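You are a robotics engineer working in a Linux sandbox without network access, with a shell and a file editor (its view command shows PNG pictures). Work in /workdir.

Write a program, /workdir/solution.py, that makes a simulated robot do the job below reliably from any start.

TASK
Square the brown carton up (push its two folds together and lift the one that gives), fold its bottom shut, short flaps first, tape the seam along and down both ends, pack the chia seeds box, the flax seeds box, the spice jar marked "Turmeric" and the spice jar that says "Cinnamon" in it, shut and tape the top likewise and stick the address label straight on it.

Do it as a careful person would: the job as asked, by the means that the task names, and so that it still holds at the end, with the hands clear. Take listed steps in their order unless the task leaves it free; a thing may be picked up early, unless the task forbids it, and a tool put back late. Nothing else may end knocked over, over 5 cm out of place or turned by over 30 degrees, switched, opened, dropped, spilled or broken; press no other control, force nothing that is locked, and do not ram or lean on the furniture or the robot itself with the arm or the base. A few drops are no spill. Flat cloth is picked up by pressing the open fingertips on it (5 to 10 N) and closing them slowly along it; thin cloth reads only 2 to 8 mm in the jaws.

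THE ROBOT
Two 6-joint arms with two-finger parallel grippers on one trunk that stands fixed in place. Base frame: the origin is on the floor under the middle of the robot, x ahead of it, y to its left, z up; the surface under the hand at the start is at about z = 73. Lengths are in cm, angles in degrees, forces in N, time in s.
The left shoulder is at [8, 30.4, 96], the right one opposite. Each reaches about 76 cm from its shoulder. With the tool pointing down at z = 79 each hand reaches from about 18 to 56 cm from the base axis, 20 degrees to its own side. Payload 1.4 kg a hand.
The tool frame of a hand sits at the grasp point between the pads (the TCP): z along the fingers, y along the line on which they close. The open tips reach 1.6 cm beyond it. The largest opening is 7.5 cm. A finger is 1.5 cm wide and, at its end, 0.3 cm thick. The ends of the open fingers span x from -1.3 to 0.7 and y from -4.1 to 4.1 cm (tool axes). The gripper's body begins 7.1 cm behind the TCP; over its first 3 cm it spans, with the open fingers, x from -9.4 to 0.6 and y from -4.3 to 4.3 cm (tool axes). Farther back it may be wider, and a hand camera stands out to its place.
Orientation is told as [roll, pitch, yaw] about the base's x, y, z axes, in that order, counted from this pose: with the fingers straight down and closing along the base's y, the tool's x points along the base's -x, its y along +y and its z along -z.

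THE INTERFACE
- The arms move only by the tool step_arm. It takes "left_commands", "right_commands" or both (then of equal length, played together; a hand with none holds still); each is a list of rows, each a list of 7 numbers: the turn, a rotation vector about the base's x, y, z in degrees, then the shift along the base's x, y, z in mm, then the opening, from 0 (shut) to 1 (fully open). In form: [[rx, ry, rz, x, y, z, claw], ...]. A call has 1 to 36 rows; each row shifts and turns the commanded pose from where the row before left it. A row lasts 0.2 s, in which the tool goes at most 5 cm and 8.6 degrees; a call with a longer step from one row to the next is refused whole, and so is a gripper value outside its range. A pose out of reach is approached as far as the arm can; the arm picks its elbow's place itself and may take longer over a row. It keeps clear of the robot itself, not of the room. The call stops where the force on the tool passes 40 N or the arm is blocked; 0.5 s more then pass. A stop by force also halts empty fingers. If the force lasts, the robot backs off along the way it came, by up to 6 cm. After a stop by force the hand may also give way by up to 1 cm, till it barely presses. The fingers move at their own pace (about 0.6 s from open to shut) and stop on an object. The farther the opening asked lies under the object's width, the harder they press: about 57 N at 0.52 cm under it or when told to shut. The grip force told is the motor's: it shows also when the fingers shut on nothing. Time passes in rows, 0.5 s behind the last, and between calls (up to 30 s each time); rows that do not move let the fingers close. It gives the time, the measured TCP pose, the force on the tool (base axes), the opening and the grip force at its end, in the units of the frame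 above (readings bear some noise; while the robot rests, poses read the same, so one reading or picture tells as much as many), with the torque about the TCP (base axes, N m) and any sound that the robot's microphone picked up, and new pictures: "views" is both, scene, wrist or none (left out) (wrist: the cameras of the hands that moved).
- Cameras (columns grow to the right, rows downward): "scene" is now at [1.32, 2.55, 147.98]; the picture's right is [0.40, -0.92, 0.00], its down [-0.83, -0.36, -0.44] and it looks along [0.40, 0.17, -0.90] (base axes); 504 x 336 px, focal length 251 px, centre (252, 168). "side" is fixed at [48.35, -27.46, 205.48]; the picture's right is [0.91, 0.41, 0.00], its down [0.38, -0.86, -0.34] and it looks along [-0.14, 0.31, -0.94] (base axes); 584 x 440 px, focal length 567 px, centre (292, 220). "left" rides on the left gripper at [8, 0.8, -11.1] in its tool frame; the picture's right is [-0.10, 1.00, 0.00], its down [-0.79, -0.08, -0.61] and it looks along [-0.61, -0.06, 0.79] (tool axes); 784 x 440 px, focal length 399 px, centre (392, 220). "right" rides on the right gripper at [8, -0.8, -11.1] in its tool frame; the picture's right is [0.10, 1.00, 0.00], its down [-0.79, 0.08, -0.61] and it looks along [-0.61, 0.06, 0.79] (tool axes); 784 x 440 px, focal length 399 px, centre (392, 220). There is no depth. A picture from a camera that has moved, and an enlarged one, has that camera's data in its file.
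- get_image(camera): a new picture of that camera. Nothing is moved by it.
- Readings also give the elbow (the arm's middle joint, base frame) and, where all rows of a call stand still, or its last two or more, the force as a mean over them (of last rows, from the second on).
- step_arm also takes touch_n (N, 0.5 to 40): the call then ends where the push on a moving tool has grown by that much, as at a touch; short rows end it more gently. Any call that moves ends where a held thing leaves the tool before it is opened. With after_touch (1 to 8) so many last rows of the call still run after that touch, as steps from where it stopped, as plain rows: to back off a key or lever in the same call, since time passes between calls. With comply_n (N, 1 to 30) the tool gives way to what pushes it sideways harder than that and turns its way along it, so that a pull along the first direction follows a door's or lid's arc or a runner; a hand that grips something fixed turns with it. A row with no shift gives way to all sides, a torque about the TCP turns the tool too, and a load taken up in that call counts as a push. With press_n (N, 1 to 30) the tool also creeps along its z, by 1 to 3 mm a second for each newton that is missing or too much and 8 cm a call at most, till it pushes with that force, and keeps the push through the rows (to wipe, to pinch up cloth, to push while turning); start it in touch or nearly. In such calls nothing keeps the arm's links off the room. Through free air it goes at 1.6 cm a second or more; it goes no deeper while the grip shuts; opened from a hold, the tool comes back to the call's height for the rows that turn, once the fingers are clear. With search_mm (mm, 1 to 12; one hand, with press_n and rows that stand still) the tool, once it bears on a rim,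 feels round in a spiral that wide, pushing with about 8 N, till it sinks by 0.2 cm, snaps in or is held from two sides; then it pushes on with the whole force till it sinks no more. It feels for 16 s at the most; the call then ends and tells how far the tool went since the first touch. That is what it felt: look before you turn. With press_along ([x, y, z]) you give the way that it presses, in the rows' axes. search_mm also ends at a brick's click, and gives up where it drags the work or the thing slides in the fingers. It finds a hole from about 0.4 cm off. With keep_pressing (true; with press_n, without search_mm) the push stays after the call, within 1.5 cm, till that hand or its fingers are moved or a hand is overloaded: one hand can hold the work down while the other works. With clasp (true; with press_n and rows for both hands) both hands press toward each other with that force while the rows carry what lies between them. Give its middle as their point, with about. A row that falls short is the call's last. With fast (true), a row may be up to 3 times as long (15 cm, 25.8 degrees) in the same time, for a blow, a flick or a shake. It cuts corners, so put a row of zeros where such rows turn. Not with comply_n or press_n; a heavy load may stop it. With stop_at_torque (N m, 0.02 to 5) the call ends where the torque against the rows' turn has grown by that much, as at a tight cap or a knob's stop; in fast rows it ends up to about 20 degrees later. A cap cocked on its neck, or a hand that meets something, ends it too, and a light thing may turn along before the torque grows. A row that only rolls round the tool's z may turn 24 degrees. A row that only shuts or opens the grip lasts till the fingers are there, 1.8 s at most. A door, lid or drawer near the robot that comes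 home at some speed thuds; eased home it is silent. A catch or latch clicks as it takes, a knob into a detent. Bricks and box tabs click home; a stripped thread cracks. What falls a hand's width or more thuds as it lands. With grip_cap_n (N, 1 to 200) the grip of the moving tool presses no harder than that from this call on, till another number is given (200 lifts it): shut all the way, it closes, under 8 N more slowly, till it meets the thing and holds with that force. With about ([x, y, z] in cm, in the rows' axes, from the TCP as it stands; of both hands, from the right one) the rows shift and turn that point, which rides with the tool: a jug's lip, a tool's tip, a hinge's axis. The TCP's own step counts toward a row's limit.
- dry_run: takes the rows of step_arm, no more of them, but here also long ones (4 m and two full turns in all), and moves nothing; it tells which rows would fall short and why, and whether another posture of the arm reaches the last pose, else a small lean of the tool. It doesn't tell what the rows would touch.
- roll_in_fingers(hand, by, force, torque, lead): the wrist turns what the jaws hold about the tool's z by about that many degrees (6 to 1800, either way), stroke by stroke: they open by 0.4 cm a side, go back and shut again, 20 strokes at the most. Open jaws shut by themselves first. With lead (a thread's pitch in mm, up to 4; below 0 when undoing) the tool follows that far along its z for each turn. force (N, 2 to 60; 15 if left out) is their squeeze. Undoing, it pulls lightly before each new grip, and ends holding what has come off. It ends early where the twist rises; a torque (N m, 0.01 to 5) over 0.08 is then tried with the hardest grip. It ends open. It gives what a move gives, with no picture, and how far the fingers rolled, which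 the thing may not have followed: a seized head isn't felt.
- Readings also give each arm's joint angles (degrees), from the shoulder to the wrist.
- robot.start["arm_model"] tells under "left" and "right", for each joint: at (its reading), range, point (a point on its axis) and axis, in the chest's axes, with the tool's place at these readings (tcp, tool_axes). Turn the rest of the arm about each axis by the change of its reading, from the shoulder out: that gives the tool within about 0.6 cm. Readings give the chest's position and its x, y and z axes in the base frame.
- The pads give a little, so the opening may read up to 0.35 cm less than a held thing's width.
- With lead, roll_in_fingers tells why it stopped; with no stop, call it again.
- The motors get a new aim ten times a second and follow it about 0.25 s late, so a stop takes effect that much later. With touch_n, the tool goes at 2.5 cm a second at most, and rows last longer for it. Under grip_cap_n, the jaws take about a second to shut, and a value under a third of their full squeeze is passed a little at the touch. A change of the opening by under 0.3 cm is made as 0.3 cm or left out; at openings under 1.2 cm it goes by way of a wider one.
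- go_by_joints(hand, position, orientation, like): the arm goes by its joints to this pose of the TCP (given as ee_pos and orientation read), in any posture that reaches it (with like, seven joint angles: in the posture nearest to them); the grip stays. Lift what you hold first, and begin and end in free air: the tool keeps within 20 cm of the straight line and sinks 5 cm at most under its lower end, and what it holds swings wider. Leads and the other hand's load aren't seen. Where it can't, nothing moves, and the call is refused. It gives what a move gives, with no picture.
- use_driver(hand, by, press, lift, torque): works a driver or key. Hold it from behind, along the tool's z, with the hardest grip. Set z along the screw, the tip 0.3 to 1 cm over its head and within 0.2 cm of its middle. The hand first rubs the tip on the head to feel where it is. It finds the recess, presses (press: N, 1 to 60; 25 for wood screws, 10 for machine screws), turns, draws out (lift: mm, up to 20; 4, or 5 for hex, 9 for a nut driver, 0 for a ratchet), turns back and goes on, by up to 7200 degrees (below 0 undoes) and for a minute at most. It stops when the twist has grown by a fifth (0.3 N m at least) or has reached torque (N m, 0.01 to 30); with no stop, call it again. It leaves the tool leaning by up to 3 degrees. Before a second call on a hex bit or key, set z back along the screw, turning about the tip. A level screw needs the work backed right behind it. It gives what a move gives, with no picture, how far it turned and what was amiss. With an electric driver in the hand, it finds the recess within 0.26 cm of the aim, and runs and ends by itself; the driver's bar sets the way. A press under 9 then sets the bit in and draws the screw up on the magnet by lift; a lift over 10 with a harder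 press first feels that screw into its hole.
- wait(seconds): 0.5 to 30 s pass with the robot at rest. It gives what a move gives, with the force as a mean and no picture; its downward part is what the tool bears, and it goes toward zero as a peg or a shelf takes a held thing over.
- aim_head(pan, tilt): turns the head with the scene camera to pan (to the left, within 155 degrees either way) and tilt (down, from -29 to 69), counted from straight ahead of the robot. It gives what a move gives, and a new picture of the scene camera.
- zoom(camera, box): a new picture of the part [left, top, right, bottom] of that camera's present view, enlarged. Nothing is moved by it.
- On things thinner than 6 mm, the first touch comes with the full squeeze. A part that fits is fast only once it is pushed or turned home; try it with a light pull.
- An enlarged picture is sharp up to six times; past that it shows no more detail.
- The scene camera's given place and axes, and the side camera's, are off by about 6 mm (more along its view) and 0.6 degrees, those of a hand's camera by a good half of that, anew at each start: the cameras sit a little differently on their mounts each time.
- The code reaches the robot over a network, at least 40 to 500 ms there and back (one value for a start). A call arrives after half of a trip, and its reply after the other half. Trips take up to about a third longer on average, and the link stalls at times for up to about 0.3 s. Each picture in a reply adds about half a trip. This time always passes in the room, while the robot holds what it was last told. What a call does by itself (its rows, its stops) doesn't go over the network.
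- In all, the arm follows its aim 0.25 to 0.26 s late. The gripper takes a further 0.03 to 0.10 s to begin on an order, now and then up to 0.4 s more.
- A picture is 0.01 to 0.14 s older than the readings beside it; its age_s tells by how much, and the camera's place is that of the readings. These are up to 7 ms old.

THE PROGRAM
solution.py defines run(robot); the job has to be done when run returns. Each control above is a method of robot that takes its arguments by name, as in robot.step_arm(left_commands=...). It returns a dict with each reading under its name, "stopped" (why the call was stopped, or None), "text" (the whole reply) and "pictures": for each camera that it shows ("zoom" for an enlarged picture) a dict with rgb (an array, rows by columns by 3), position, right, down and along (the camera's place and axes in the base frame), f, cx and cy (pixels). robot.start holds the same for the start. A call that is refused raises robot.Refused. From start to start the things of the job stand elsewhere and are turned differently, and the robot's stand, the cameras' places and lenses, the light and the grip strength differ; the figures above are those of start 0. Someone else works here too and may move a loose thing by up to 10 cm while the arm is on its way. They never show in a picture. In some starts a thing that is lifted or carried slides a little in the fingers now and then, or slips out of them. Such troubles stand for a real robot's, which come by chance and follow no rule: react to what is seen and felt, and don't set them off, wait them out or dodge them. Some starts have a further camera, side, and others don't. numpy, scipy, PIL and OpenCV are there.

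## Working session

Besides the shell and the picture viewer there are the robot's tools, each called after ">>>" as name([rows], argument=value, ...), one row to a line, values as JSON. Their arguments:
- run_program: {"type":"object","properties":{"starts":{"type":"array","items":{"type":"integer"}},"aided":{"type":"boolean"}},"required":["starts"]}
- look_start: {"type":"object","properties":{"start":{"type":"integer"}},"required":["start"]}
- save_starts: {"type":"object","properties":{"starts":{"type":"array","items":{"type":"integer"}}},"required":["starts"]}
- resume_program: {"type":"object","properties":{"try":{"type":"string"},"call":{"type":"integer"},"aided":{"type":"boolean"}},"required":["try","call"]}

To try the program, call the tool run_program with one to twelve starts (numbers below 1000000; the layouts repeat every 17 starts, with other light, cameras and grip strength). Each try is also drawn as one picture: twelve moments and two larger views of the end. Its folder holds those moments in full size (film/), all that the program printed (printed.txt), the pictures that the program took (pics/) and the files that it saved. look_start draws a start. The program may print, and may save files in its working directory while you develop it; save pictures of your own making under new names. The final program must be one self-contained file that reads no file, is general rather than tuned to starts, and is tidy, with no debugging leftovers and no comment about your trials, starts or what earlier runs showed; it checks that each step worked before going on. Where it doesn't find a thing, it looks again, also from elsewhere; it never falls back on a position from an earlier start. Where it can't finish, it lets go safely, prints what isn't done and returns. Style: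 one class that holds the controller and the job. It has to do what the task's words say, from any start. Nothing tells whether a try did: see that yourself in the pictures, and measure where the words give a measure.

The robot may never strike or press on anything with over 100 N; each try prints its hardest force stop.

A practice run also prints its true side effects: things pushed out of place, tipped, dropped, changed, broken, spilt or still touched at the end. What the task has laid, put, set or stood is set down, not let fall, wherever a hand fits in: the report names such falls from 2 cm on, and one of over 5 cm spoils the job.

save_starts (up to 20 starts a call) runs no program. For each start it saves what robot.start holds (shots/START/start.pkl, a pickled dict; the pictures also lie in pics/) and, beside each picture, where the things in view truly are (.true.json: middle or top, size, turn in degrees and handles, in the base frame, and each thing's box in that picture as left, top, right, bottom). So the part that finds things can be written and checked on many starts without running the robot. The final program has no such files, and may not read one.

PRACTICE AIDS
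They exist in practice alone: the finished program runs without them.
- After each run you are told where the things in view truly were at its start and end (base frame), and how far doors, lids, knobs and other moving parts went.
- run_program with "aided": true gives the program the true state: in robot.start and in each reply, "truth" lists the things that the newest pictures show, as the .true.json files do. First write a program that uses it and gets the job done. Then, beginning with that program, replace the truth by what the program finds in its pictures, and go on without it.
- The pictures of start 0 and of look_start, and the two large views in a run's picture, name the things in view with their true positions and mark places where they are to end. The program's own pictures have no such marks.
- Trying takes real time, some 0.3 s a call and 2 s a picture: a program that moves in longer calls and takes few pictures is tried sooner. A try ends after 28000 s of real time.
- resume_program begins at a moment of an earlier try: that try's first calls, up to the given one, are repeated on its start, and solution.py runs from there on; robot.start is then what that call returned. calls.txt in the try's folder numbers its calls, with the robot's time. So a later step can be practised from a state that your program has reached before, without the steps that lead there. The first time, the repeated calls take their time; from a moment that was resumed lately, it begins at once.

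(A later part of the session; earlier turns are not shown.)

>>> run_program(starts=[310,311,312,313,314,315,316,317,318,319,320,321])

```text
start 310: the program ran to its end; ended at 1747 s after 630 calls; force stops 0; side effects: none; picture: runs/160_start310/film.png
truly, at the start (base frame, cm): brown carton middle [51.7, -6.3, 73.2], turned -82.0 degrees; chia seeds box middle [52.4, 25.7, 77.2], turned -93.0 degrees; brown carton inside top [47.5, -6.9, 79.8], turned -82.0 degrees; flax seeds box middle [51.0, 15.1, 77.2], turned -102.0 degrees; spice jar middle [44.0, 26.6, 77.0], turned -87.0 degrees; spice jar middle [42.6, 16.2, 77.0], turned -105.0 degrees; address label middle [61.8, 19.2, 81.0], turned -97.0 degrees; brown carton left bottom flap middle [43.7, -4.9, 73.8], turned to 0.0 degrees (shut 90.0, open 0.0); brown carton front bottom flap middle [43.7, -7.5, 73.2], turned to 0.0 degrees (shut 90.0, open 0.0); brown carton back bottom flap middle [45.5, -20.3, 74.0], turned to 0.0 degrees (shut 90.0, open 0.0); brown carton left wall middle [51.4, -3.8, 73.8], turned to 2.0 degrees (shut 90.0, open 0.0); lid middle [42.6, 16.2, 79.9], turned -105.0 degrees; brown carton back wall middle [53.5, -19.2, 74.0], turned to 178.0 degrees (shut 90.0, open 0.0); brown carton left top flap middle [59.0, -2.8, 73.8], turned to 0.0 degrees (shut 90.0, open 0.0); brown carton front top flap middle [59.8, -5.2, 73.2], turned to 0.0 degrees (shut 90.0, open 0.0); lid middle [44.0, 26.6, 79.9], turned -87.0 degrees
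truly, at the end (base frame, cm): chia seeds box middle [51.2, -20.4, 77.4], turned 41.0 degrees; brown carton inside top [47.1, -19.4, 73.8], turned -49.0 degrees; flax seeds box middle [47.1, -15.7, 77.4], turned 40.0 degrees; spice jar middle [46.7, -24.0, 77.2], turned -47.0 degrees; spice jar middle [42.7, -19.2, 77.2], turned -50.0 degrees; address label middle [48.8, -17.3, 83.0], turned -140.0 degrees; brown carton back wall middle [42.1, -23.8, 78.0], turned to 90.4 degrees (shut 90.0, open 0.0); brown carton back top flap middle [44.6, -21.7, 82.8], turned to 90.2 degrees (shut 90.0, open 0.0); parcel fittings tray middle [54.4, -44.2, 73.4], turned -89.0 degrees
truly, parts that move: brown carton left bottom flap turns from 90 (shut) to 0 (open) degrees: 0 at the start, -0.1 to 106.8 on the way, 89.6 at the end; brown carton front bottom flap turns from 90 (shut) to 0 (open) degrees: 0 at the start, -1.5 to 90.4 on the way, 90 at the end; brown carton back bottom flap turns from 90 (shut) to 0 (open) degrees: 0 at the start, -12.9 to 90.4 on the way, 90 at the end; brown carton left wall turns from 90 (shut) to 0 (open) degrees: 2 at the start, 2 to 91.8 on the way, 89.6 at the end; brown carton back wall turns from 90 (shut) to 0 (open) degrees: 178 at the start, 45 to 178 on the way, 90.4 at the end; brown carton left top flap turns from 90 (shut) to 0 (open) degrees: 0 at the start, -0.1 to 99.9 on the way, 89.9 at the end; brown carton front top flap turns from 90 (shut) to 0 (open) degrees: 0 at the start, -9.6 to 90.4 on the way, 90.2 at the end; brown carton back top flap turns from 90 (shut) to 0 (open) degrees: 0 at the start, 0 to 90.4 on the way, 90.2 at the end
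The carton is packed, taped and labelled.

start 311: the program ran to its end; ended at 1584 s after 576 calls; force stops 0; side effects: none; picture: runs/160_start311/film.png
truly, at the start (base frame, cm): brown carton middle [34.4, -13.4, 73.2], turned -92.0 degrees; chia seeds box middle [36.9, 15.4, 77.2], turned -87.0 degrees; brown carton inside top [30.2, -13.3, 79.8], turned -92.0 degrees; flax seeds box middle [36.7, 4.7, 77.2], turned -96.0 degrees; spice jar middle [28.4, 15.4, 77.0], turned -81.0 degrees; spice jar middle [28.2, 4.9, 77.0], turned -99.0 degrees; address label middle [46.9, 10.1, 81.0], turned -91.0 degrees; lid middle [28.2, 4.9, 79.9], turned -99.0 degrees; lid middle [28.4, 15.4, 79.9], turned -81.0 degrees; brown carton left wall middle [34.5, -10.9, 73.8], turned to 2.0 degrees (shut 90.0, open 0.0); brown carton left bottom flap middle [26.7, -10.7, 73.8], turned to 0.0 degrees (shut 90.0, open 0.0); brown carton front bottom flap middle [26.3, -13.2, 73.2], turned to 0.0 degrees (shut 90.0, open 0.0); parcel parts tray middle [40.8, 10.2, 73.4], turned -91.0 degrees; brown carton left top flap middle [42.2, -11.1, 73.8], turned to 0.0 degrees (shut 90.0, open 0.0); brown carton front top flap middle [42.5, -13.6, 73.2], turned to 0.0 degrees (shut 90.0, open 0.0); brown carton back wall middle [34.1, -26.4, 74.0], turned to 178.0 degrees (shut 90.0, open 0.0)
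truly, at the end (base frame, cm): brown carton middle [51.9, -14.7, 78.0], turned -49.0 degrees; flax seeds box middle [46.7, -15.1, 77.4], turned 41.0 degrees; spice jar middle [46.4, -23.8, 77.2], turned 15.0 degrees; spice jar middle [42.2, -17.9, 77.2], turned -118.0 degrees; address label middle [48.9, -17.0, 83.0], turned -138.0 degrees; red tape gun middle [39.7, -48.4, 76.4], turned -3.0 degrees; parcel fittings tray middle [39.4, -48.6, 73.4], turned -93.0 degrees; brown carton back wall middle [41.7, -23.5, 78.0], turned to 90.3 degrees (shut 90.0, open 0.0); brown carton back top flap middle [44.3, -21.3, 82.8], turned to 90.2 degrees (shut 90.0, open 0.0); lid middle [46.4, -23.8, 80.2], turned 15.0 degrees
truly, parts that move: brown carton left wall turns from 90 (shut) to 0 (open) degrees: 2 at the start, 2 to 135 on the way, 89.7 at the end; brown carton left bottom flap turns from 90 (shut) to 0 (open) degrees: 0 at the start, 0 to 110.3 on the way, 89.6 at the end; brown carton front bottom flap turns from 90 (shut) to 0 (open) degrees: 0 at the start, -0.4 to 90.4 on the way, 90 at the end; brown carton left top flap turns from 90 (shut) to 0 (open) degrees: 0 at the start, 0 to 99.9 on the way, 89.9 at the end; brown carton front top flap turns from 90 (shut) to 0 (open) degrees: 0 at the start, -11.8 to 90.4 on the way, 90.2 at the end; brown carton back wall turns from 90 (shut) to 0 (open) degrees: 178 at the start, 45 to 178 on the way, 90.3 at the end; brown carton back bottom flap turns from 90 (shut) to 0 (open) degrees: 0 at the start, -13.8 to 90.4 on the way, 90 at the end; brown carton back top flap turns from 90 (shut) to 0 (open) degrees: 0 at the start, 0 to 90.4 on the way, 90.2 at the end
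The carton is packed, taped and labelled.

start 312: the program ran to its end; ended at 1685 s after 614 calls; force stops 0; side effects: none; picture: runs/160_start312/film.png
truly, at the start (base frame, cm): brown carton middle [44.8, -28.2, 73.2], turned 29.0 degrees; chia seeds box middle [45.8, 25.4, 77.2], turned -154.0 degrees; brown carton inside top [46.8, -31.9, 79.8], turned 29.0 degrees; flax seeds box middle [35.9, 21.4, 77.2], turned -163.0 degrees; spice jar middle [42.4, 33.2, 77.0], turned -148.0 degrees; spice jar middle [32.7, 29.2, 77.0], turned -166.0 degrees; address label middle [44.8, 14.1, 81.0], turned -158.0 degrees; lid middle [32.7, 29.2, 79.9], turned -166.0 degrees; lid middle [42.4, 33.2, 79.9], turned -148.0 degrees; brown carton left top flap middle [38.9, -22.6, 73.8], turned to 0.0 degrees (shut 90.0, open 0.0); brown carton front top flap middle [40.9, -21.0, 73.2], turned to 0.0 degrees (shut 90.0, open 0.0); brown carton left wall middle [42.6, -29.4, 73.8], turned to 2.0 degrees (shut 90.0, open 0.0); brown carton back top flap middle [52.3, -14.8, 74.0], turned to 0.0 degrees (shut 90.0, open 0.0); brown carton right top flap middle [54.7, -14.0, 73.4], turned to -0.0 degrees (shut 90.0, open 0.0); brown carton left bottom flap middle [46.3, -36.2, 73.8], turned to 0.0 degrees (shut 90.0, open 0.0); brown carton back wall middle [56.2, -22.0, 74.0], turned to 178.0 degrees (shut 90.0, open 0.0)
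truly, at the end (base frame, cm): chia seeds box middle [51.1, -19.3, 77.4], turned -139.0 degrees; brown carton inside top [47.1, -18.3, 73.8], turned -49.0 degrees; flax seeds box middle [46.8, -14.3, 77.4], turned -139.0 degrees; spice jar middle [46.9, -22.8, 77.2], turned -109.0 degrees; spice jar middle [42.8, -18.3, 77.2], turned -122.0 degrees; address label middle [49.3, -16.2, 83.0], turned -138.0 degrees; red tape gun middle [44.7, -57.3, 76.4], turned -8.0 degrees; parcel fittings tray middle [44.4, -57.5, 73.4], turned -98.0 degrees; brown carton back wall middle [42.0, -22.7, 78.0], turned to 90.2 degrees (shut 90.0, open 0.0)
truly, parts that move: brown carton left top flap turns from 90 (shut) to 0 (open) degrees: 0 at the start, 0 to 100 on the way, 89.9 at the end; brown carton front top flap turns from 90 (shut) to 0 (open) degrees: 0 at the start, -12.3 to 90.4 on the way, 90.2 at the end; brown carton left wall turns from 90 (shut) to 0 (open) degrees: 2 at the start, 2 to 135 on the way, 89.8 at the end; brown carton back top flap turns from 90 (shut) to 0 (open) degrees: 0 at the start, 0 to 90.4 on the way, 90.2 at the end; brown carton right top flap turns from 90 (shut) to 0 (open) degrees: -0 at the start, -0.1 to 100 on the way, 89.9 at the end; brown carton left bottom flap turns from 90 (shut) to 0 (open) degrees: 0 at the start, -0.4 to 107.3 on the way, 89.6 at the end; brown carton back wall turns from 90 (shut) to 0 (open) degrees: 178 at the start, 45 to 178 on the way, 90.2 at the end; brown carton front bottom flap turns from 90 (shut) to 0 (open) degrees: 0 at the start, -0.2 to 90.4 on the way, 90 at the end
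The carton is packed, taped and labelled.

start 313: the program ran to its end; ended at 1525 s after 585 calls; force stops 0; side effects: none; picture: runs/160_start313/film.png
truly, at the start (base frame, cm): brown carton middle [34.3, -18.7, 73.2], turned -83.0 degrees; chia seeds box middle [34.0, 18.4, 77.2], turned -86.0 degrees; brown carton inside top [30.1, -19.3, 79.8], turned -83.0 degrees; flax seeds box middle [34.1, 7.7, 77.2], turned -95.0 degrees; spice jar middle [25.5, 18.2, 77.0], turned -80.0 degrees; spice jar middle [25.6, 7.7, 77.0], turned -98.0 degrees; address label middle [44.1, 13.3, 81.0], turned -90.0 degrees; lid middle [25.6, 7.7, 79.9], turned -98.0 degrees; lid middle [25.5, 18.2, 79.9], turned -80.0 degrees; brown carton left wall middle [34.0, -16.2, 73.8], turned to 2.0 degrees (shut 90.0, open 0.0); brown carton left bottom flap middle [26.3, -17.2, 73.8], turned to 0.0 degrees (shut 90.0, open 0.0); parcel parts tray middle [38.0, 13.3, 73.4], turned -90.0 degrees; brown carton front bottom flap middle [26.2, -19.7, 73.2], turned to 0.0 degrees (shut 90.0, open 0.0); brown carton left top flap middle [41.7, -15.3, 73.8], turned to 0.0 degrees (shut 90.0, open 0.0); label feeder middle [47.9, 13.3, 77.2], turned -90.0 degrees; brown carton front top flap middle [42.4, -17.7, 73.2], turned to 0.0 degrees (shut 90.0, open 0.0)
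truly, at the end (base frame, cm): chia seeds box middle [50.7, -20.2, 77.4], turned 40.0 degrees; brown carton inside top [46.4, -19.1, 73.8], turned -50.0 degrees; flax seeds box middle [46.0, -15.2, 77.4], turned 41.0 degrees; spice jar middle [46.3, -24.0, 77.2], turned 21.0 degrees; spice jar middle [41.7, -18.6, 77.2], turned -117.0 degrees; address label middle [48.6, -17.2, 83.0], turned -139.0 degrees; red tape gun middle [38.6, -56.1, 76.4], turned 0.0 degrees; parcel fittings tray middle [38.6, -56.3, 73.4], turned -90.0 degrees; brown carton back wall middle [41.4, -23.5, 78.0], turned to 90.4 degrees (shut 90.0, open 0.0); brown carton back top flap middle [43.9, -21.4, 82.8], turned to 90.2 degrees (shut 90.0, open 0.0); lid middle [46.2, -24.0, 80.2], turned 21.0 degrees
truly, parts that move: brown carton left wall turns from 90 (shut) to 0 (open) degrees: 2 at the start, 2 to 135 on the way, 89.6 at the end; brown carton left bottom flap turns from 90 (shut) to 0 (open) degrees: 0 at the start, -0.5 to 110.5 on the way, 89.6 at the end; brown carton front bottom flap turns from 90 (shut) to 0 (open) degrees: 0 at the start, -1.3 to 90.4 on the way, 90 at the end; brown carton left top flap turns from 90 (shut) to 0 (open) degrees: 0 at the start, 0 to 100.1 on the way, 89.9 at the end; brown carton front top flap turns from 90 (shut) to 0 (open) degrees: 0 at the start, -10.9 to 90.4 on the way, 90.3 at the end; brown carton back wall turns from 90 (shut) to 0 (open) degrees: 178 at the start, 45 to 178 on the way, 90.4 at the end; brown carton back bottom flap turns from 90 (shut) to 0 (open) degrees: 0 at the start, -13.5 to 90.4 on the way, 90 at the end; brown carton back top flap turns from 90 (shut) to 0 (open) degrees: 0 at the start, 0 to 90.4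 on the way, 90.2 at the end
The carton is packed, taped and labelled.

start 314: the program ran to its end; ended at 1529 s after 505 calls; force stops 1, the hardest at 40 N; side effects: none; picture: runs/160_start314/film.png
truly, at the start (base frame, cm): brown carton middle [35.7, -22.0, 73.2], turned -91.0 degrees; chia seeds box middle [35.7, 9.2, 77.2], turned -81.0 degrees; brown carton inside top [31.5, -22.0, 79.8], turned -91.0 degrees; flax seeds box middle [36.6, -1.5, 77.2], turned -90.0 degrees; spice jar middle [27.2, 8.2, 77.0], turned -75.0 degrees; spice jar middle [28.2, -2.2, 77.0], turned -93.0 degrees; address label middle [46.2, 4.9, 81.0], turned -85.0 degrees; lid middle [27.2, 8.2, 79.9], turned -75.0 degrees; brown carton left wall middle [35.7, -19.5, 73.8], turned to 2.0 degrees (shut 90.0, open 0.0); brown carton left top flap middle [43.4, -19.6, 73.8], turned to 0.0 degrees (shut 90.0, open 0.0); brown carton left bottom flap middle [28.0, -19.4, 73.8], turned to 0.0 degrees (shut 90.0, open 0.0); lid middle [28.2, -2.2, 79.9], turned -93.0 degrees; brown carton front top flap middle [43.8, -22.1, 73.2], turned to 0.0 degrees (shut 90.0, open 0.0); brown carton front bottom flap middle [27.5, -21.9, 73.2], turned to 0.0 degrees (shut 90.0, open 0.0); brown carton back wall middle [35.5, -35.0, 74.0], turned to 178.0 degrees (shut 90.0, open 0.0); brown carton back top flap middle [43.7, -35.1, 74.0], turned to 0.0 degrees (shut 90.0, open 0.0)
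truly, at the end (base frame, cm): brown carton middle [42.6, -26.0, 84.4], turned -48.0 degrees; chia seeds box middle [35.7, 9.2, 77.2], turned -81.0 degrees; brown carton inside top [47.5, -21.5, 88.6], turned -48.0 degrees; flax seeds box middle [36.6, -1.5, 77.2], turned -90.0 degrees; spice jar middle [27.2, 8.2, 77.0], turned -75.0 degrees; spice jar middle [28.2, -2.2, 77.0], turned -93.0 degrees; address label middle [46.2, 4.9, 81.0], turned -85.0 degrees; red tape gun middle [37.8, -63.6, 76.4], turned 0.0 degrees; parcel fittings tray middle [38.0, -64.1, 73.4], turned -90.0 degrees; brown carton front bottom flap middle [42.5, -26.1, 92.5], turned to -2.0 degrees (shut 90.0, open 0.0); brown carton right bottom flap middle [54.3, -28.9, 92.0], turned to 15.9 degrees (shut 90.0, open 0.0); brown carton front top flap middle [42.7, -26.0, 76.3], turned to 1.1 degrees (shut 90.0, open 0.0); brown carton left bottom flap middle [42.8, -17.0, 92.0], turned to 18.3 degrees (shut 90.0, open 0.0)
truly, parts that move: brown carton left wall turns from 90 (shut) to 0 (open) degrees: 2 at the start, 2 to 134.5 on the way, 74.9 at the end; brown carton left top flap turns from 90 (shut) to 0 (open) degrees: 0 at the start, 0 to 0 on the way, 0 at the end; brown carton left bottom flap turns from 90 (shut) to 0 (open) degrees: 0 at the start, 0 to 50.2 on the way, 18.3 at the end; brown carton front top flap turns from 90 (shut) to 0 (open) degrees: 0 at the start, -7.1 to 4.9 on the way, 1.1 at the end; brown carton front bottom flap turns from 90 (shut) to 0 (open) degrees: 0 at the start, -5.2 to 0.4 on the way, -2 at the end; brown carton back wall turns from 90 (shut) to 0 (open) degrees: 178 at the start, 45.5 to 178 on the way, 105.1 at the end; brown carton back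 top flap turns from 90 (shut) to 0 (open) degrees: 0 at the start, 0 to 1.3 on the way, 1.2 at the end; brown carton back bottom flap turns from 90 (shut) to 0 (open) degrees: 0 at the start, -14.7 to 3.6 on the way, -1.7 at the end
Setback: an arm was stopped: out of reach.
Setback: an arm was stopped: stopped in row 7 (left hand): the held thing left the tool; the commanded pose is now the measured one.
Setback: found no way to fold a flap.
Setback: found no way to fold a flap.
Setback: found no way to fold a flap.
Setback: found no way to fold a flap.
Gave up: found no way to fold a flap. Not done: fold the long bottom flaps, tape the bottom, tip the carton over, stand the carton upright, pack the chia seeds box, pack the flax seeds box, pack the turmeric jar, pack the cinnamon jar, fold the short top flaps, fold the long top flaps, tape the top, stick the label on, put the tape gun back, take the hands away

start 315: the program ran to its end; ended at 1510 s after 572 calls; force stops 0; side effects: none; picture: runs/160_start315/film.png
truly, at the start (base frame, cm): brown carton middle [42.8, -20.7, 73.2], turned -42.0 degrees; chia seeds box middle [34.0, 11.9, 77.2], turned 4.0 degrees; brown carton inside top [40.0, -23.9, 79.8], turned -42.0 degrees; flax seeds box middle [44.7, 11.9, 77.2], turned -5.0 degrees; spice jar middle [34.3, 3.4, 77.0], turned 10.0 degrees; spice jar middle [44.8, 3.4, 77.0], turned -8.0 degrees; address label middle [39.2, 22.0, 81.0], turned 0.0 degrees; brown carton left bottom flap middle [35.7, -24.8, 73.8], turned to 0.0 degrees (shut 90.0, open 0.0); brown carton left wall middle [41.0, -19.0, 73.8], turned to 2.0 degrees (shut 90.0, open 0.0); brown carton front bottom flap middle [37.3, -26.7, 73.2], turned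 to 0.0 degrees (shut 90.0, open 0.0); brown carton left top flap middle [46.2, -13.3, 73.8], turned to 0.0 degrees (shut 90.0, open 0.0); brown carton front top flap middle [48.3, -14.7, 73.2], turned to 0.0 degrees (shut 90.0, open 0.0); lid middle [34.3, 3.4, 79.9], turned 10.0 degrees; brown carton back bottom flap middle [46.9, -35.5, 74.0], turned to 0.0 degrees (shut 90.0, open 0.0); lid middle [44.8, 3.4, 79.9], turned -8.0 degrees; label feeder middle [39.2, 25.8, 77.2], turned 0.0 degrees
truly, at the end (base frame, cm): chia seeds box middle [49.7, -20.5, 77.4], turned 40.0 degrees; brown carton inside top [46.0, -19.2, 73.8], turned -50.0 degrees; flax seeds box middle [45.6, -15.5, 77.4], turned 39.0 degrees; spice jar middle [45.4, -24.1, 77.2], turned 21.0 degrees; spice jar middle [41.6, -19.1, 77.2], turned 51.0 degrees; address label middle [48.3, -17.0, 83.0], turned -139.0 degrees; red tape gun middle [43.2, -55.5, 76.4], turned 2.0 degrees; parcel fittings tray middle [43.2, -56.3, 73.4], turned -88.0 degrees; label feeder middle [39.2, 25.8, 77.2], turned 0.0 degrees; brown carton back wall middle [40.9, -23.6, 78.0], turned to 90.4 degrees (shut 90.0, open 0.0); brown carton back top flap middle [43.4, -21.5, 82.8], turned to 90.2 degrees (shut 90.0, open 0.0); lid middle [45.3, -24.1, 80.2], turned 21.0 degrees
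truly, parts that move: brown carton left bottom flap turns from 90 (shut) to 0 (open) degrees: 0 at the start, 0 to 109.5 on the way, 89.6 at the end; brown carton left wall turns from 90 (shut) to 0 (open) degrees: 2 at the start, 2 to 135 on the way, 89.6 at the end; brown carton front bottom flap turns from 90 (shut) to 0 (open) degrees: 0 at the start, -1.5 to 90.4 on the way, 90 at the end; brown carton left top flap turns from 90 (shut) to 0 (open) degrees: 0 at the start, 0 to 99.9 on the way, 89.9 at the end; brown carton front top flap turns from 90 (shut) to 0 (open) degrees: 0 at the start, -9.1 to 90.4 on the way, 90.2 at the end; brown carton back bottom flap turns from 90 (shut) to 0 (open) degrees: 0 at the start, -10.7 to 90.4 on the way, 90 at the end; brown carton back wall turns from 90 (shut) to 0 (open) degrees: 178 at the start, 45 to 178 on the way, 90.4 at the end; brown carton back top flap turns from 90 (shut) to 0 (open) degrees: 0 at the start, 0 to 90.4 on the way, 90.2 at the end
The carton is packed, taped and labelled.

start 316: the program ran to its end; ended at 1493 s after 582 calls; force stops 0; side effects: none; picture: runs/160_start316/film.png
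truly, at the start (base frame, cm): brown carton middle [40.4, -20.5, 73.2], turned -105.0 degrees; chia seeds box middle [41.2, 14.2, 77.2], turned -85.0 degrees; brown carton inside top [36.4, -19.4, 79.8], turned -105.0 degrees; flax seeds box middle [41.4, 3.5, 77.2], turned -94.0 degrees; spice jar middle [32.7, 13.8, 77.0], turned -79.0 degrees; spice jar middle [32.9, 3.3, 77.0], turned -97.0 degrees; address label middle [51.4, 9.2, 81.0], turned -89.0 degrees; brown carton left bottom flap middle [33.6, -16.0, 73.8], turned to 0.0 degrees (shut 90.0, open 0.0); brown carton left wall middle [41.1, -18.1, 73.8], turned to 2.0 degrees (shut 90.0, open 0.0); brown carton front bottom flap middle [32.6, -18.3, 73.2], turned to 0.0 degrees (shut 90.0, open 0.0); brown carton left top flap middle [48.6, -20.2, 73.8], turned to 0.0 degrees (shut 90.0, open 0.0); lid middle [32.9, 3.3, 79.9], turned -97.0 degrees; brown carton back bottom flap middle [29.1, -30.9, 74.0], turned to 0.0 degrees (shut 90.0, open 0.0); brown carton front top flap middle [48.3, -22.7, 73.2], turned to 0.0 degrees (shut 90.0, open 0.0); brown carton back wall middle [37.0, -33.0, 74.0], turned to 178.0 degrees (shut 90.0, open 0.0); brown carton back top flap middle [44.8, -35.2, 74.0], turned to 0.0 degrees (shut 90.0, open 0.0)
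truly, at the end (base frame, cm): chia seeds box middle [50.2, -19.7, 77.4], turned -142.0 degrees; flax seeds box middle [46.1, -14.9, 77.4], turned 39.0 degrees; spice jar middle [45.5, -23.7, 77.2], turned 155.0 degrees; spice jar middle [41.8, -18.5, 77.2], turned -104.0 degrees; address label middle [48.3, -16.7, 83.0], turned -142.0 degrees; red tape gun middle [44.1, -58.2, 76.4], turned 1.0 degrees; parcel fittings tray middle [44.2, -58.4, 73.4], turned -88.0 degrees; brown carton back wall middle [41.0, -23.0, 78.0], turned to 90.3 degrees (shut 90.0, open 0.0); lid middle [45.5, -23.7, 80.2], turned 155.0 degrees; brown carton back top flap middle [43.6, -20.9, 82.8], turned to 90.2 degrees (shut 90.0, open 0.0)
truly, parts that move: brown carton left bottom flap turns from 90 (shut) to 0 (open) degrees: 0 at the start, 0 to 112.1 on the way, 89.6 at the end; brown carton left wall turns from 90 (shut) to 0 (open) degrees: 2 at the start, 2 to 135 on the way, 89.7 at the end; brown carton front bottom flap turns from 90 (shut) to 0 (open) degrees: 0 at the start, -2.1 to 90.4 on the way, 90 at the end; brown carton left top flap turns from 90 (shut) to 0 (open) degrees: 0 at the start, 0 to 100.1 on the way, 89.9 at the end; brown carton back bottom flap turns from 90 (shut) to 0 (open) degrees: 0 at the start, -13 to 90.4 on the way, 90 at the end; brown carton front top flap turns from 90 (shut) to 0 (open) degrees: 0 at the start, -12.6 to 90.4 on the way, 90.2 at the end; brown carton back wall turns from 90 (shut) to 0 (open) degrees: 178 at the start, 45 to 178 on the way, 90.3 at the end; brown carton back top flap turns from 90 (shut) to 0 (open) degrees: 0 at the start, -0.6 to 90.4 on the way, 90.2 at the end
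The carton is packed, taped and labelled.

start 317: the program ran to its end; ended at 1588 s after 607 calls; force stops 0; side effects: none; picture: runs/160_start317/film.png
truly, at the start (base frame, cm): brown carton middle [41.4, -8.6, 73.2], turned -72.0 degrees; chia seeds box middle [46.1, 31.5, 77.2], turned -137.0 degrees; brown carton inside top [37.4, -9.9, 79.8], turned -72.0 degrees; flax seeds box middle [37.8, 24.7, 77.2], turned -146.0 degrees; spice jar middle [40.5, 37.9, 77.0], turned -131.0 degrees; spice jar middle [32.4, 31.3, 77.0], turned -149.0 degrees; address label middle [48.4, 20.4, 81.0], turned -141.0 degrees; lid middle [32.4, 31.3, 79.9], turned -149.0 degrees; lid middle [40.5, 37.9, 79.9], turned -131.0 degrees; brown carton left bottom flap middle [33.2, -8.5, 73.8], turned to 0.0 degrees (shut 90.0, open 0.0); brown carton front bottom flap middle [33.6, -11.0, 73.2], turned to 0.0 degrees (shut 90.0, open 0.0); brown carton left wall middle [40.6, -6.2, 73.8], turned to 2.0 degrees (shut 90.0, open 0.0); brown carton left top flap middle [48.0, -3.8, 73.8], turned to 0.0 degrees (shut 90.0, open 0.0); brown carton back bottom flap middle [37.5, -23.4, 74.0], turned to 0.0 degrees (shut 90.0, open 0.0); parcel parts tray middle [44.6, 25.1, 73.4], turned -141.0 degrees; brown carton front top flap middle [49.1, -6.1, 73.2], turned to 0.0 degrees (shut 90.0, open 0.0)
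truly, at the end (base frame, cm): chia seeds box middle [51.4, -20.8, 77.4], turned -138.0 degrees; brown carton inside top [47.8, -19.4, 73.8], turned -50.0 degrees; flax seeds box middle [47.5, -15.6, 77.4], turned -141.0 degrees; spice jar middle [47.2, -24.2, 77.2], turned -105.0 degrees; spice jar middle [43.4, -19.0, 77.2], turned -120.0 degrees; address label middle [48.4, 20.4, 81.0], turned -141.0 degrees; parcel fittings tray middle [44.4, -46.3, 73.4], turned -88.0 degrees; brown carton back top flap middle [44.7, -22.1, 84.9], turned to 51.0 degrees (shut 90.0, open 0.0); brown carton back wall middle [42.7, -23.8, 78.0], turned to 90.5 degrees (shut 90.0, open 0.0)
truly, parts that move: brown carton left bottom flap turns from 90 (shut) to 0 (open) degrees: 0 at the start, -0.1 to 106.6 on the way, 89.6 at the end; brown carton front bottom flap turns from 90 (shut) to 0 (open) degrees: 0 at the start, -0.8 to 90.4 on the way, 90 at the end; brown carton left wall turns from 90 (shut) to 0 (open) degrees: 2 at the start, 2 to 135 on the way, 89.5 at the end; brown carton left top flap turns from 90 (shut) to 0 (open) degrees: 0 at the start, 0 to 96.6 on the way, 86.9 at the end; brown carton back bottom flap turns from 90 (shut) to 0 (open) degrees: 0 at the start, -12.9 to 90.4 on the way, 90 at the end; brown carton front top flap turns from 90 (shut) to 0 (open) degrees: 0 at the start, -10.5 to 90.4 on the way, 50.8 at the end; brown carton back wall turns from 90 (shut) to 0 (open) degrees: 178 at the start, 45 to 178 on the way, 90.5 at the end; brown carton back top flap turns from 90 (shut) to 0 (open) degrees: 0 at the start, -0.7 to 90.4 on the way, 51 at the end
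Setback: an arm was stopped: stopped in row 10 (right hand): the held thing left the tool; the commanded pose is now the measured one.
Setback: did not find the tape gun.
Setback: did not find the tape gun.
Setback: did not find the tape gun.
Setback: did not find the tape gun.
Gave up: did not find the tape gun. Not done: tape the top, stick the label on, put the tape gun back, take the hands away

start 318: the program ran to its end; ended at 1638 s after 591 calls; force stops 0; side effects: none; picture: runs/160_start318/film.png
truly, at the start (base frame, cm): brown carton middle [40.8, -10.3, 73.2], turned 5.0 degrees; chia seeds box middle [40.4, 27.9, 77.2], turned -20.0 degrees; brown carton inside top [41.2, -14.5, 79.8], turned 5.0 degrees; flax seeds box middle [50.2, 23.5, 77.2], turned -29.0 degrees; spice jar middle [37.2, 20.0, 77.0], turned -14.0 degrees; spice jar middle [46.8, 15.8, 77.0], turned -32.0 degrees; address label middle [49.3, 35.0, 81.0], turned -24.0 degrees; brown carton left top flap middle [37.7, -2.8, 73.8], turned to 0.0 degrees (shut 90.0, open 0.0); brown carton left wall middle [38.3, -10.5, 73.8], turned to 2.0 degrees (shut 90.0, open 0.0); brown carton front top flap middle [40.1, -2.2, 73.2], turned to 0.0 degrees (shut 90.0, open 0.0); brown carton left bottom flap middle [39.0, -18.3, 73.8], turned to 0.0 degrees (shut 90.0, open 0.0); brown carton front bottom flap middle [41.5, -18.4, 73.2], turned to 0.0 degrees (shut 90.0, open 0.0); lid middle [37.2, 20.0, 79.9], turned -14.0 degrees; lid middle [46.8, 15.8, 79.9], turned -32.0 degrees; brown carton back top flap middle [53.1, -1.1, 74.0], turned to 0.0 degrees (shut 90.0, open 0.0); brown carton back wall middle [53.8, -9.2, 74.0], turned to 178.0 degrees (shut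 90.0, open 0.0)
truly, at the end (base frame, cm): chia seeds box middle [51.0, -19.7, 77.4], turned 43.0 degrees; brown carton inside top [47.1, -18.7, 73.8], turned -48.0 degrees; flax seeds box middle [46.8, -14.6, 77.4], turned 42.0 degrees; spice jar middle [46.9, -23.6, 77.2], turned 44.0 degrees; spice jar middle [42.5, -18.6, 77.2], turned 14.0 degrees; address label middle [49.2, -16.2, 83.0], turned -138.0 degrees; red tape gun middle [43.6, -47.4, 76.4], turned 3.0 degrees; parcel fittings tray middle [43.1, -47.2, 73.4], turned -87.0 degrees; label feeder middle [50.8, 38.5, 77.2], turned -24.0 degrees; brown carton back wall middle [42.2, -23.2, 78.0], turned to 90.5 degrees (shut 90.0, open 0.0); brown carton back top flap middle [44.6, -21.0, 82.8], turned to 90.2 degrees (shut 90.0, open 0.0)
truly, parts that move: brown carton left top flap turns from 90 (shut) to 0 (open) degrees: 0 at the start, 0 to 96.6 on the way, 89.9 at the end; brown carton left wall turns from 90 (shut) to 0 (open) degrees: 2 at the start, 2 to 135 on the way, 89.5 at the end; brown carton front top flap turns from 90 (shut) to 0 (open) degrees: 0 at the start, -9.5 to 90.4 on the way, 90.2 at the end; brown carton left bottom flap turns from 90 (shut) to 0 (open) degrees: 0 at the start, 0 to 108.9 on the way, 89.6 at the end; brown carton front bottom flap turns from 90 (shut) to 0 (open) degrees: 0 at the start, -1.5 to 90.4 on the way, 90 at the end; brown carton back top flap turns from 90 (shut) to 0 (open) degrees: 0 at the start, 0 to 90.4 on the way, 90.2 at the end; brown carton back wall turns from 90 (shut) to 0 (open) degrees: 178 at the start, 45 to 178 on the way, 90.5 at the end; brown carton back bottom flap turns from 90 (shut) to 0 (open) degrees: 0 at the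 start, -12.9 to 90.4 on the way, 90 at the end
The carton is packed, taped and labelled.

start 319: the program ran to its end; ended at 1484 s after 565 calls; force stops 0; side effects: none; picture: runs/160_start319/film.png
truly, at the start (base frame, cm): brown carton middle [51.3, -6.8, 73.2], turned -70.0 degrees; chia seeds box middle [55.8, 38.9, 77.2], turned -172.0 degrees; brown carton inside top [47.3, -8.3, 79.8], turned -70.0 degrees; flax seeds box middle [45.1, 38.1, 77.2], turned 179.0 degrees; spice jar middle [55.0, 47.4, 77.0], turned -166.0 degrees; spice jar middle [44.5, 46.6, 77.0], turned 176.0 degrees; address label middle [51.3, 28.4, 81.0], turned -176.0 degrees; brown carton left bottom flap middle [43.1, -7.1, 73.8], turned to 0.0 degrees (shut 90.0, open 0.0); brown carton front bottom flap middle [43.6, -9.6, 73.2], turned to 0.0 degrees (shut 90.0, open 0.0); brown carton left wall middle [50.4, -4.5, 73.8], turned to 2.0 degrees (shut 90.0, open 0.0); lid middle [44.5, 46.6, 79.9], turned 176.0 degrees; brown carton left top flap middle [57.7, -1.9, 73.8], turned to 0.0 degrees (shut 90.0, open 0.0); brown carton back bottom flap middle [48.0, -21.8, 74.0], turned to 0.0 degrees (shut 90.0, open 0.0); label feeder middle [51.6, 24.6, 77.2], turned -176.0 degrees; brown carton front top flap middle [58.9, -4.1, 73.2], turned to 0.0 degrees (shut 90.0, open 0.0); brown carton back wall middle [55.6, -19.1, 74.0], turned to 178.0 degrees (shut 90.0, open 0.0)
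truly, at the end (base frame, cm): chia seeds box middle [51.4, -19.6, 77.4], turned -140.0 degrees; brown carton inside top [47.1, -18.4, 73.8], turned -48.0 degrees; flax seeds box middle [46.9, -14.4, 77.4], turned -139.0 degrees; spice jar middle [46.7, -23.0, 77.2], turned 111.0 degrees; spice jar middle [42.9, -18.2, 77.2], turned 177.0 degrees; address label middle [49.1, -16.1, 83.0], turned -138.0 degrees; parcel fittings tray middle [49.3, -45.0, 73.4], turned -86.0 degrees; red tape gun middle [49.2, -45.0, 76.4], turned 5.0 degrees; brown carton back wall middle [42.1, -22.9, 78.0], turned to 90.2 degrees (shut 90.0, open 0.0)
truly, parts that move: brown carton left bottom flap turns from 90 (shut) to 0 (open) degrees: 0 at the start, -0.5 to 107.6 on the way, 89.6 at the end; brown carton front bottom flap turns from 90 (shut) to 0 (open) degrees: 0 at the start, -0.5 to 90.4 on the way, 90 at the end; brown carton left wall turns from 90 (shut) to 0 (open) degrees: 2 at the start, 2 to 135 on the way, 89.8 at the end; brown carton left top flap turns from 90 (shut) to 0 (open) degrees: 0 at the start, 0 to 99.9 on the way, 89.9 at the end; brown carton back bottom flap turns from 90 (shut) to 0 (open) degrees: 0 at the start, -13.1 to 90.4 on the way, 90 at the end; brown carton front top flap turns from 90 (shut) to 0 (open) degrees: 0 at the start, -12.1 to 90.4 on the way, 90.2 at the end; brown carton back wall turns from 90 (shut) to 0 (open) degrees: 178 at the start, 45 to 178 on the way, 90.2 at the end; brown carton right bottom flap turns from 90 (shut) to 0 (open) degrees: -0 at the start, -1.8 to 104.2 on the way, 89.6 at the end
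The carton is packed, taped and labelled.

start 320: the program ran to its end; ended at 1600 s after 617 calls; force stops 0; side effects: none; picture: runs/160_start320/film.png
truly, at the start (base frame, cm): brown carton middle [39.9, -26.1, 73.2], turned -88.0 degrees; chia seeds box middle [42.0, 12.3, 77.2], turned -93.0 degrees; brown carton inside top [35.7, -26.2, 79.9], turned -88.0 degrees; flax seeds box middle [40.7, 1.6, 77.2], turned -102.0 degrees; spice jar middle [33.5, 13.1, 77.0], turned -87.0 degrees; spice jar middle [32.2, 2.7, 77.0], turned -105.0 degrees; address label middle [51.4, 5.8, 81.0], turned -97.0 degrees; brown carton left bottom flap middle [32.1, -23.8, 73.8], turned to 0.0 degrees (shut 90.0, open 0.0); brown carton front bottom flap middle [31.8, -26.3, 73.2], turned to -0.0 degrees (shut 90.0, open 0.0); brown carton left wall middle [39.8, -23.6, 73.8], turned to 2.0 degrees (shut 90.0, open 0.0); brown carton back bottom flap middle [32.2, -39.3, 74.0], turned to 0.0 degrees (shut 90.0, open 0.0); brown carton back wall middle [40.3, -39.1, 74.0], turned to 178.0 degrees (shut 90.0, open 0.0); brown carton left top flap middle [47.6, -23.3, 73.8], turned to 0.0 degrees (shut 90.0, open 0.0); brown carton front top flap middle [48.1, -25.8, 73.2], turned to -0.0 degrees (shut 90.0, open 0.0); brown carton back top flap middle [48.5, -38.8, 74.0], turned to 0.0 degrees (shut 90.0, open 0.0); lid middle [33.5, 13.1, 79.9], turned -87.0 degrees
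truly, at the end (base frame, cm): brown carton middle [51.2, -15.8, 78.0], turned -51.0 degrees; chia seeds box middle [50.0, -21.3, 77.4], turned -141.0 degrees; brown carton inside top [46.0, -20.1, 73.8], turned -51.0 degrees; flax seeds box middle [45.9, -16.3, 77.4], turned 39.0 degrees; spice jar middle [45.8, -24.7, 77.2], turned -63.0 degrees; spice jar middle [41.4, -19.5, 77.2], turned -123.0 degrees; address label middle [48.2, -17.9, 83.0], turned -141.0 degrees; red tape gun middle [42.6, -62.1, 76.4], turned 1.0 degrees; parcel fittings tray middle [43.2, -61.9, 73.4], turned -89.0 degrees; brown carton back wall middle [40.9, -24.4, 78.0], turned to 90.5 degrees (shut 90.0, open 0.0); brown carton back top flap middle [43.5, -22.3, 82.8], turned to 90.2 degrees (shut 90.0, open 0.0)
truly, parts that move: brown carton left bottom flap turns from 90 (shut) to 0 (open) degrees: 0 at the start, 0 to 111.2 on the way, 89.6 at the end; brown carton front bottom flap turns from 90 (shut) to 0 (open) degrees: -0 at the start, -1.4 to 90.4 on the way, 90 at the end; brown carton left wall turns from 90 (shut) to 0 (open) degrees: 2 at the start, 2 to 135 on the way, 89.5 at the end; brown carton back bottom flap turns from 90 (shut) to 0 (open) degrees: 0 at the start, -14 to 90.4 on the way, 90 at the end; brown carton back wall turns from 90 (shut) to 0 (open) degrees: 178 at the start, 45 to 178 on the way, 90.5 at the end; brown carton left top flap turns from 90 (shut) to 0 (open) degrees: 0 at the start, 0 to 99.9 on the way, 89.9 at the end; brown carton front top flap turns from 90 (shut) to 0 (open) degrees: -0 at the start, -11.7 to 90.4 on the way, 90.3 at the end; brown carton back top flap turns from 90 (shut) to 0 (open) degrees: 0 at the start, -0.3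 to 90.4 on the way, 90.2 at the end
The carton is packed, taped and labelled.

start 321: the program ran to its end; ended at 1688 s after 638 calls; force stops 0; side effects: none; picture: runs/160_start321/film.png
truly, at the start (base frame, cm): brown carton middle [51.7, -17.8, 73.2], turned -101.0 degrees; chia seeds box middle [50.8, 9.1, 77.2], turned 46.0 degrees; brown carton inside top [47.6, -17.0, 79.8], turned -101.0 degrees; flax seeds box middle [58.8, 16.2, 77.2], turned 37.0 degrees; spice jar middle [56.6, 2.9, 77.0], turned 52.0 degrees; spice jar middle [64.4, 9.9, 77.0], turned 34.0 degrees; address label middle [47.9, 20.1, 81.0], turned 42.0 degrees; brown carton left bottom flap middle [44.6, -13.9, 73.8], turned to 0.0 degrees (shut 90.0, open 0.0); brown carton front bottom flap middle [43.7, -16.3, 73.2], turned to 0.0 degrees (shut 90.0, open 0.0); brown carton back bottom flap middle [41.2, -29.0, 74.0], turned to 0.0 degrees (shut 90.0, open 0.0); brown carton left wall middle [52.2, -15.4, 73.8], turned to 2.0 degrees (shut 90.0, open 0.0); brown carton right bottom flap middle [41.1, -31.6, 73.4], turned to -0.0 degrees (shut 90.0, open 0.0); lid middle [56.6, 2.9, 79.9], turned 52.0 degrees; brown carton back wall middle [49.2, -30.6, 74.0], turned to 178.0 degrees (shut 90.0, open 0.0); label feeder middle [45.4, 23.0, 77.2], turned 42.0 degrees; brown carton left top flap middle [59.8, -16.9, 73.8], turned to 0.0 degrees (shut 90.0, open 0.0)
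truly, at the end (base frame, cm): brown carton middle [51.4, -14.7, 78.0], turned -49.0 degrees; chia seeds box middle [50.3, -19.9, 77.4], turned 41.0 degrees; brown carton inside top [46.4, -19.1, 73.8], turned -49.0 degrees; flax seeds box middle [46.6, -15.2, 77.4], turned 40.0 degrees; spice jar middle [46.1, -23.8, 77.2], turned -13.0 degrees; spice jar middle [42.1, -18.7, 77.2], turned -151.0 degrees; address label middle [48.9, -17.4, 83.0], turned 42.0 degrees; parcel fittings tray middle [53.3, -56.9, 73.4], turned -88.0 degrees; red tape gun middle [53.2, -56.7, 76.4], turned 2.0 degrees; brown carton back wall middle [41.4, -23.5, 78.0], turned to 90.6 degrees (shut 90.0, open 0.0); brown carton back top flap middle [43.9, -21.4, 82.8], turned to 90.2 degrees (shut 90.0, open 0.0)
truly, parts that move: brown carton left bottom flap turns from 90 (shut) to 0 (open) degrees: 0 at the start, 0 to 107.3 on the way, 89.6 at the end; brown carton front bottom flap turns from 90 (shut) to 0 (open) degrees: 0 at the start, -0.1 to 90.4 on the way, 90 at the end; brown carton back bottom flap turns from 90 (shut) to 0 (open) degrees: 0 at the start, -10.7 to 90.4 on the way, 90 at the end; brown carton left wall turns from 90 (shut) to 0 (open) degrees: 2 at the start, 2 to 135 on the way, 89.4 at the end; brown carton right bottom flap turns from 90 (shut) to 0 (open) degrees: -0 at the start, -1.4 to 104.3 on the way, 89.6 at the end; brown carton back wall turns from 90 (shut) to 0 (open) degrees: 178 at the start, 45 to 178 on the way, 90.6 at the end; brown carton left top flap turns from 90 (shut) to 0 (open) degrees: 0 at the start, 0 to 99.5 on the way, 89.9 at the end; brown carton front top flap turns from 90 (shut) to 0 (open) degrees: 0 at the start,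 -8.2 to 90.4 on the way, 90.2 at the end
The carton is packed, taped and labelled.
```

```bash
cd /workdir; nproc; for s in 314 317; do echo == $s; grep -n -i -E "stopped|left the tool|out of reach" runs/160_start$s/calls.txt | grep -v -i touch | cut -c1-220 | head -20; tail -25 runs/160_start$s/calls.txt | cut -c1-150; done; ls runs/160_start317/pics | tail -30 | tr '\n' ' '; ls -la --time-style=full-iso runs/160_start3*/film.png | awk '{print $7,$9}'; grep -n "    def " solution.py | sed -n '/look_for_gun/,$p' | head -40
```

```text
2
== 314
481 1485.2 s step_arm
482 1486.6 s step_arm
483 1488.3 s step_arm
484 1493.2 s step_arm
485 1497.7 s step_arm
486 1497.8 s zoom
487 1497.9 s zoom
488 1500.4 s step_arm
489 1502.5 s step_arm
490 1503.9 s step_arm
491 1505.1 s step_arm
492 1505.2 s zoom
493 1505.3 s zoom
494 1505.4 s zoom
495 1505.5 s zoom
496 1505.6 s zoom
497 1505.7 s zoom
498 1510.6 s zoom
499 1510.7 s zoom
500 1510.8 s zoom
501 1510.9 s zoom
502 1524.3 s step_arm
503 1526.5 s step_arm
504 1527.8 s step_arm
505 1529.0 s step_arm
== 317
583 1537.1 s step_arm
584 1538.4 s step_arm
585 1538.5 s zoom
586 1538.8 s zoom
587 1539.1 s zoom
588 1539.3 s zoom
589 1539.6 s zoom
590 1539.8 s zoom
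591 1547.1 s step_arm
592 1547.3 s get_image
593 1553.1 s step_arm
594 1553.2 s get_image
595 1558.1 s step_arm
596 1558.2 s get_image
597 1563.0 s step_arm
598 1563.1 s get_image
599 1568.7 s step_arm
600 1573.2 s step_arm
601 1573.3 s get_image
602 1578.2 s step_arm
603 1578.3 s get_image
604 1583.9 s step_arm
605 1585.0 s step_arm
606 1586.2 s step_arm
607 1587.5 s step_arm
635_right.json 635_right.png 637_right.json 637_right.png 639_right.json 639_right.png 645_zoom.json 645_zoom.png 646_zoom.json 646_zoom.png 647_zoom.json 647_zoom.png 648_zoom.json 648_zoom.png 649_zoom.json 649_zoom.png 650_zoom.json 650_zoom.png 652_right.json 652_right.png 654_right.json 654_right.png 656_right.json 656_right.png 658_right.json 658_right.png 661_right.json 661_right.png 663_right.json 663_right.png 00:00:00.000000000 runs/160_start310/film.png
00:00:00.000000000 runs/160_start311/film.png
00:00:00.000000000 runs/160_start312/film.png
00:00:00.000000000 runs/160_start313/film.png
00:00:00.000000000 runs/160_start314/film.png
00:00:00.000000000 runs/160_start315/film.png
00:00:00.000000000 runs/160_start316/film.png
00:00:00.000000000 runs/160_start317/film.png
00:00:00.000000000 runs/160_start318/film.png
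00:00:00.000000000 runs/160_start319/film.png
00:00:00.000000000 runs/160_start320/film.png
00:00:00.000000000 runs/160_start321/film.png
2117:    def look_for_gun(self):
2124:    def gun_ways(self, places, camera_side):
2133:    def take_gun(self, camera_side):
2153:    def measure_gun(self):
2158:        def changed(values):
2167:    def lay_gun(self, place):
2179:    def handy_gun_place(self):
2187:    def fetch_gun(self):
2198:    def return_gun(self):
2211:    def roller_way(self, path):
2220:    def roller_place(self):
2224:    def gun_sweep(self, way):
2229:    def seam_offset(self, frame):
2237:    def hold_long_flaps(self, other):
2263:    def release_long_flaps(self):
2269:    def hold_edge(self, gun_way):
2277:        def both_ways(index):
2288:    def roll_tape(self, path, backing=None, leeway=2.8, **options):
2300:    def tape_right_end(self, backing):
2322:    def tape_seam(self):
2331:        def over(beyond):
2357:    def tape_contrast(self, picture, along, heights):
2359:        def blueness(across):
2365:    def is_taped(self):
2380:    def tape_shut(self):
2394:    def check_thing(self, name, hand):
2412:    def goods_takes(self, hand, name, grip, place):
2418:    def goods_plan(self, hand, name, grip, lowered, obstacles, cost):
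2433:    def packing_plans(self, name):
2454:    def free_spots(self, name, hand):
2469:    def moving_plans(self, name, spots, twists, grips, face):
2478:    def stand_goods_up(self, name):
2499:    def relay_plans(self, name, plans):
2511:    def pack(self, name):
2526:    def check_packed(self, name, hand):
2539:    def settle_packet(self, name, plan):
2558:    def carry_goods(self, name, hand, grip, take, lowered):
2577:    def let_go(self, hand, frame, way):
2586:    def laying_way(label, grip):
2592:    def label_plans(self, hand):
```

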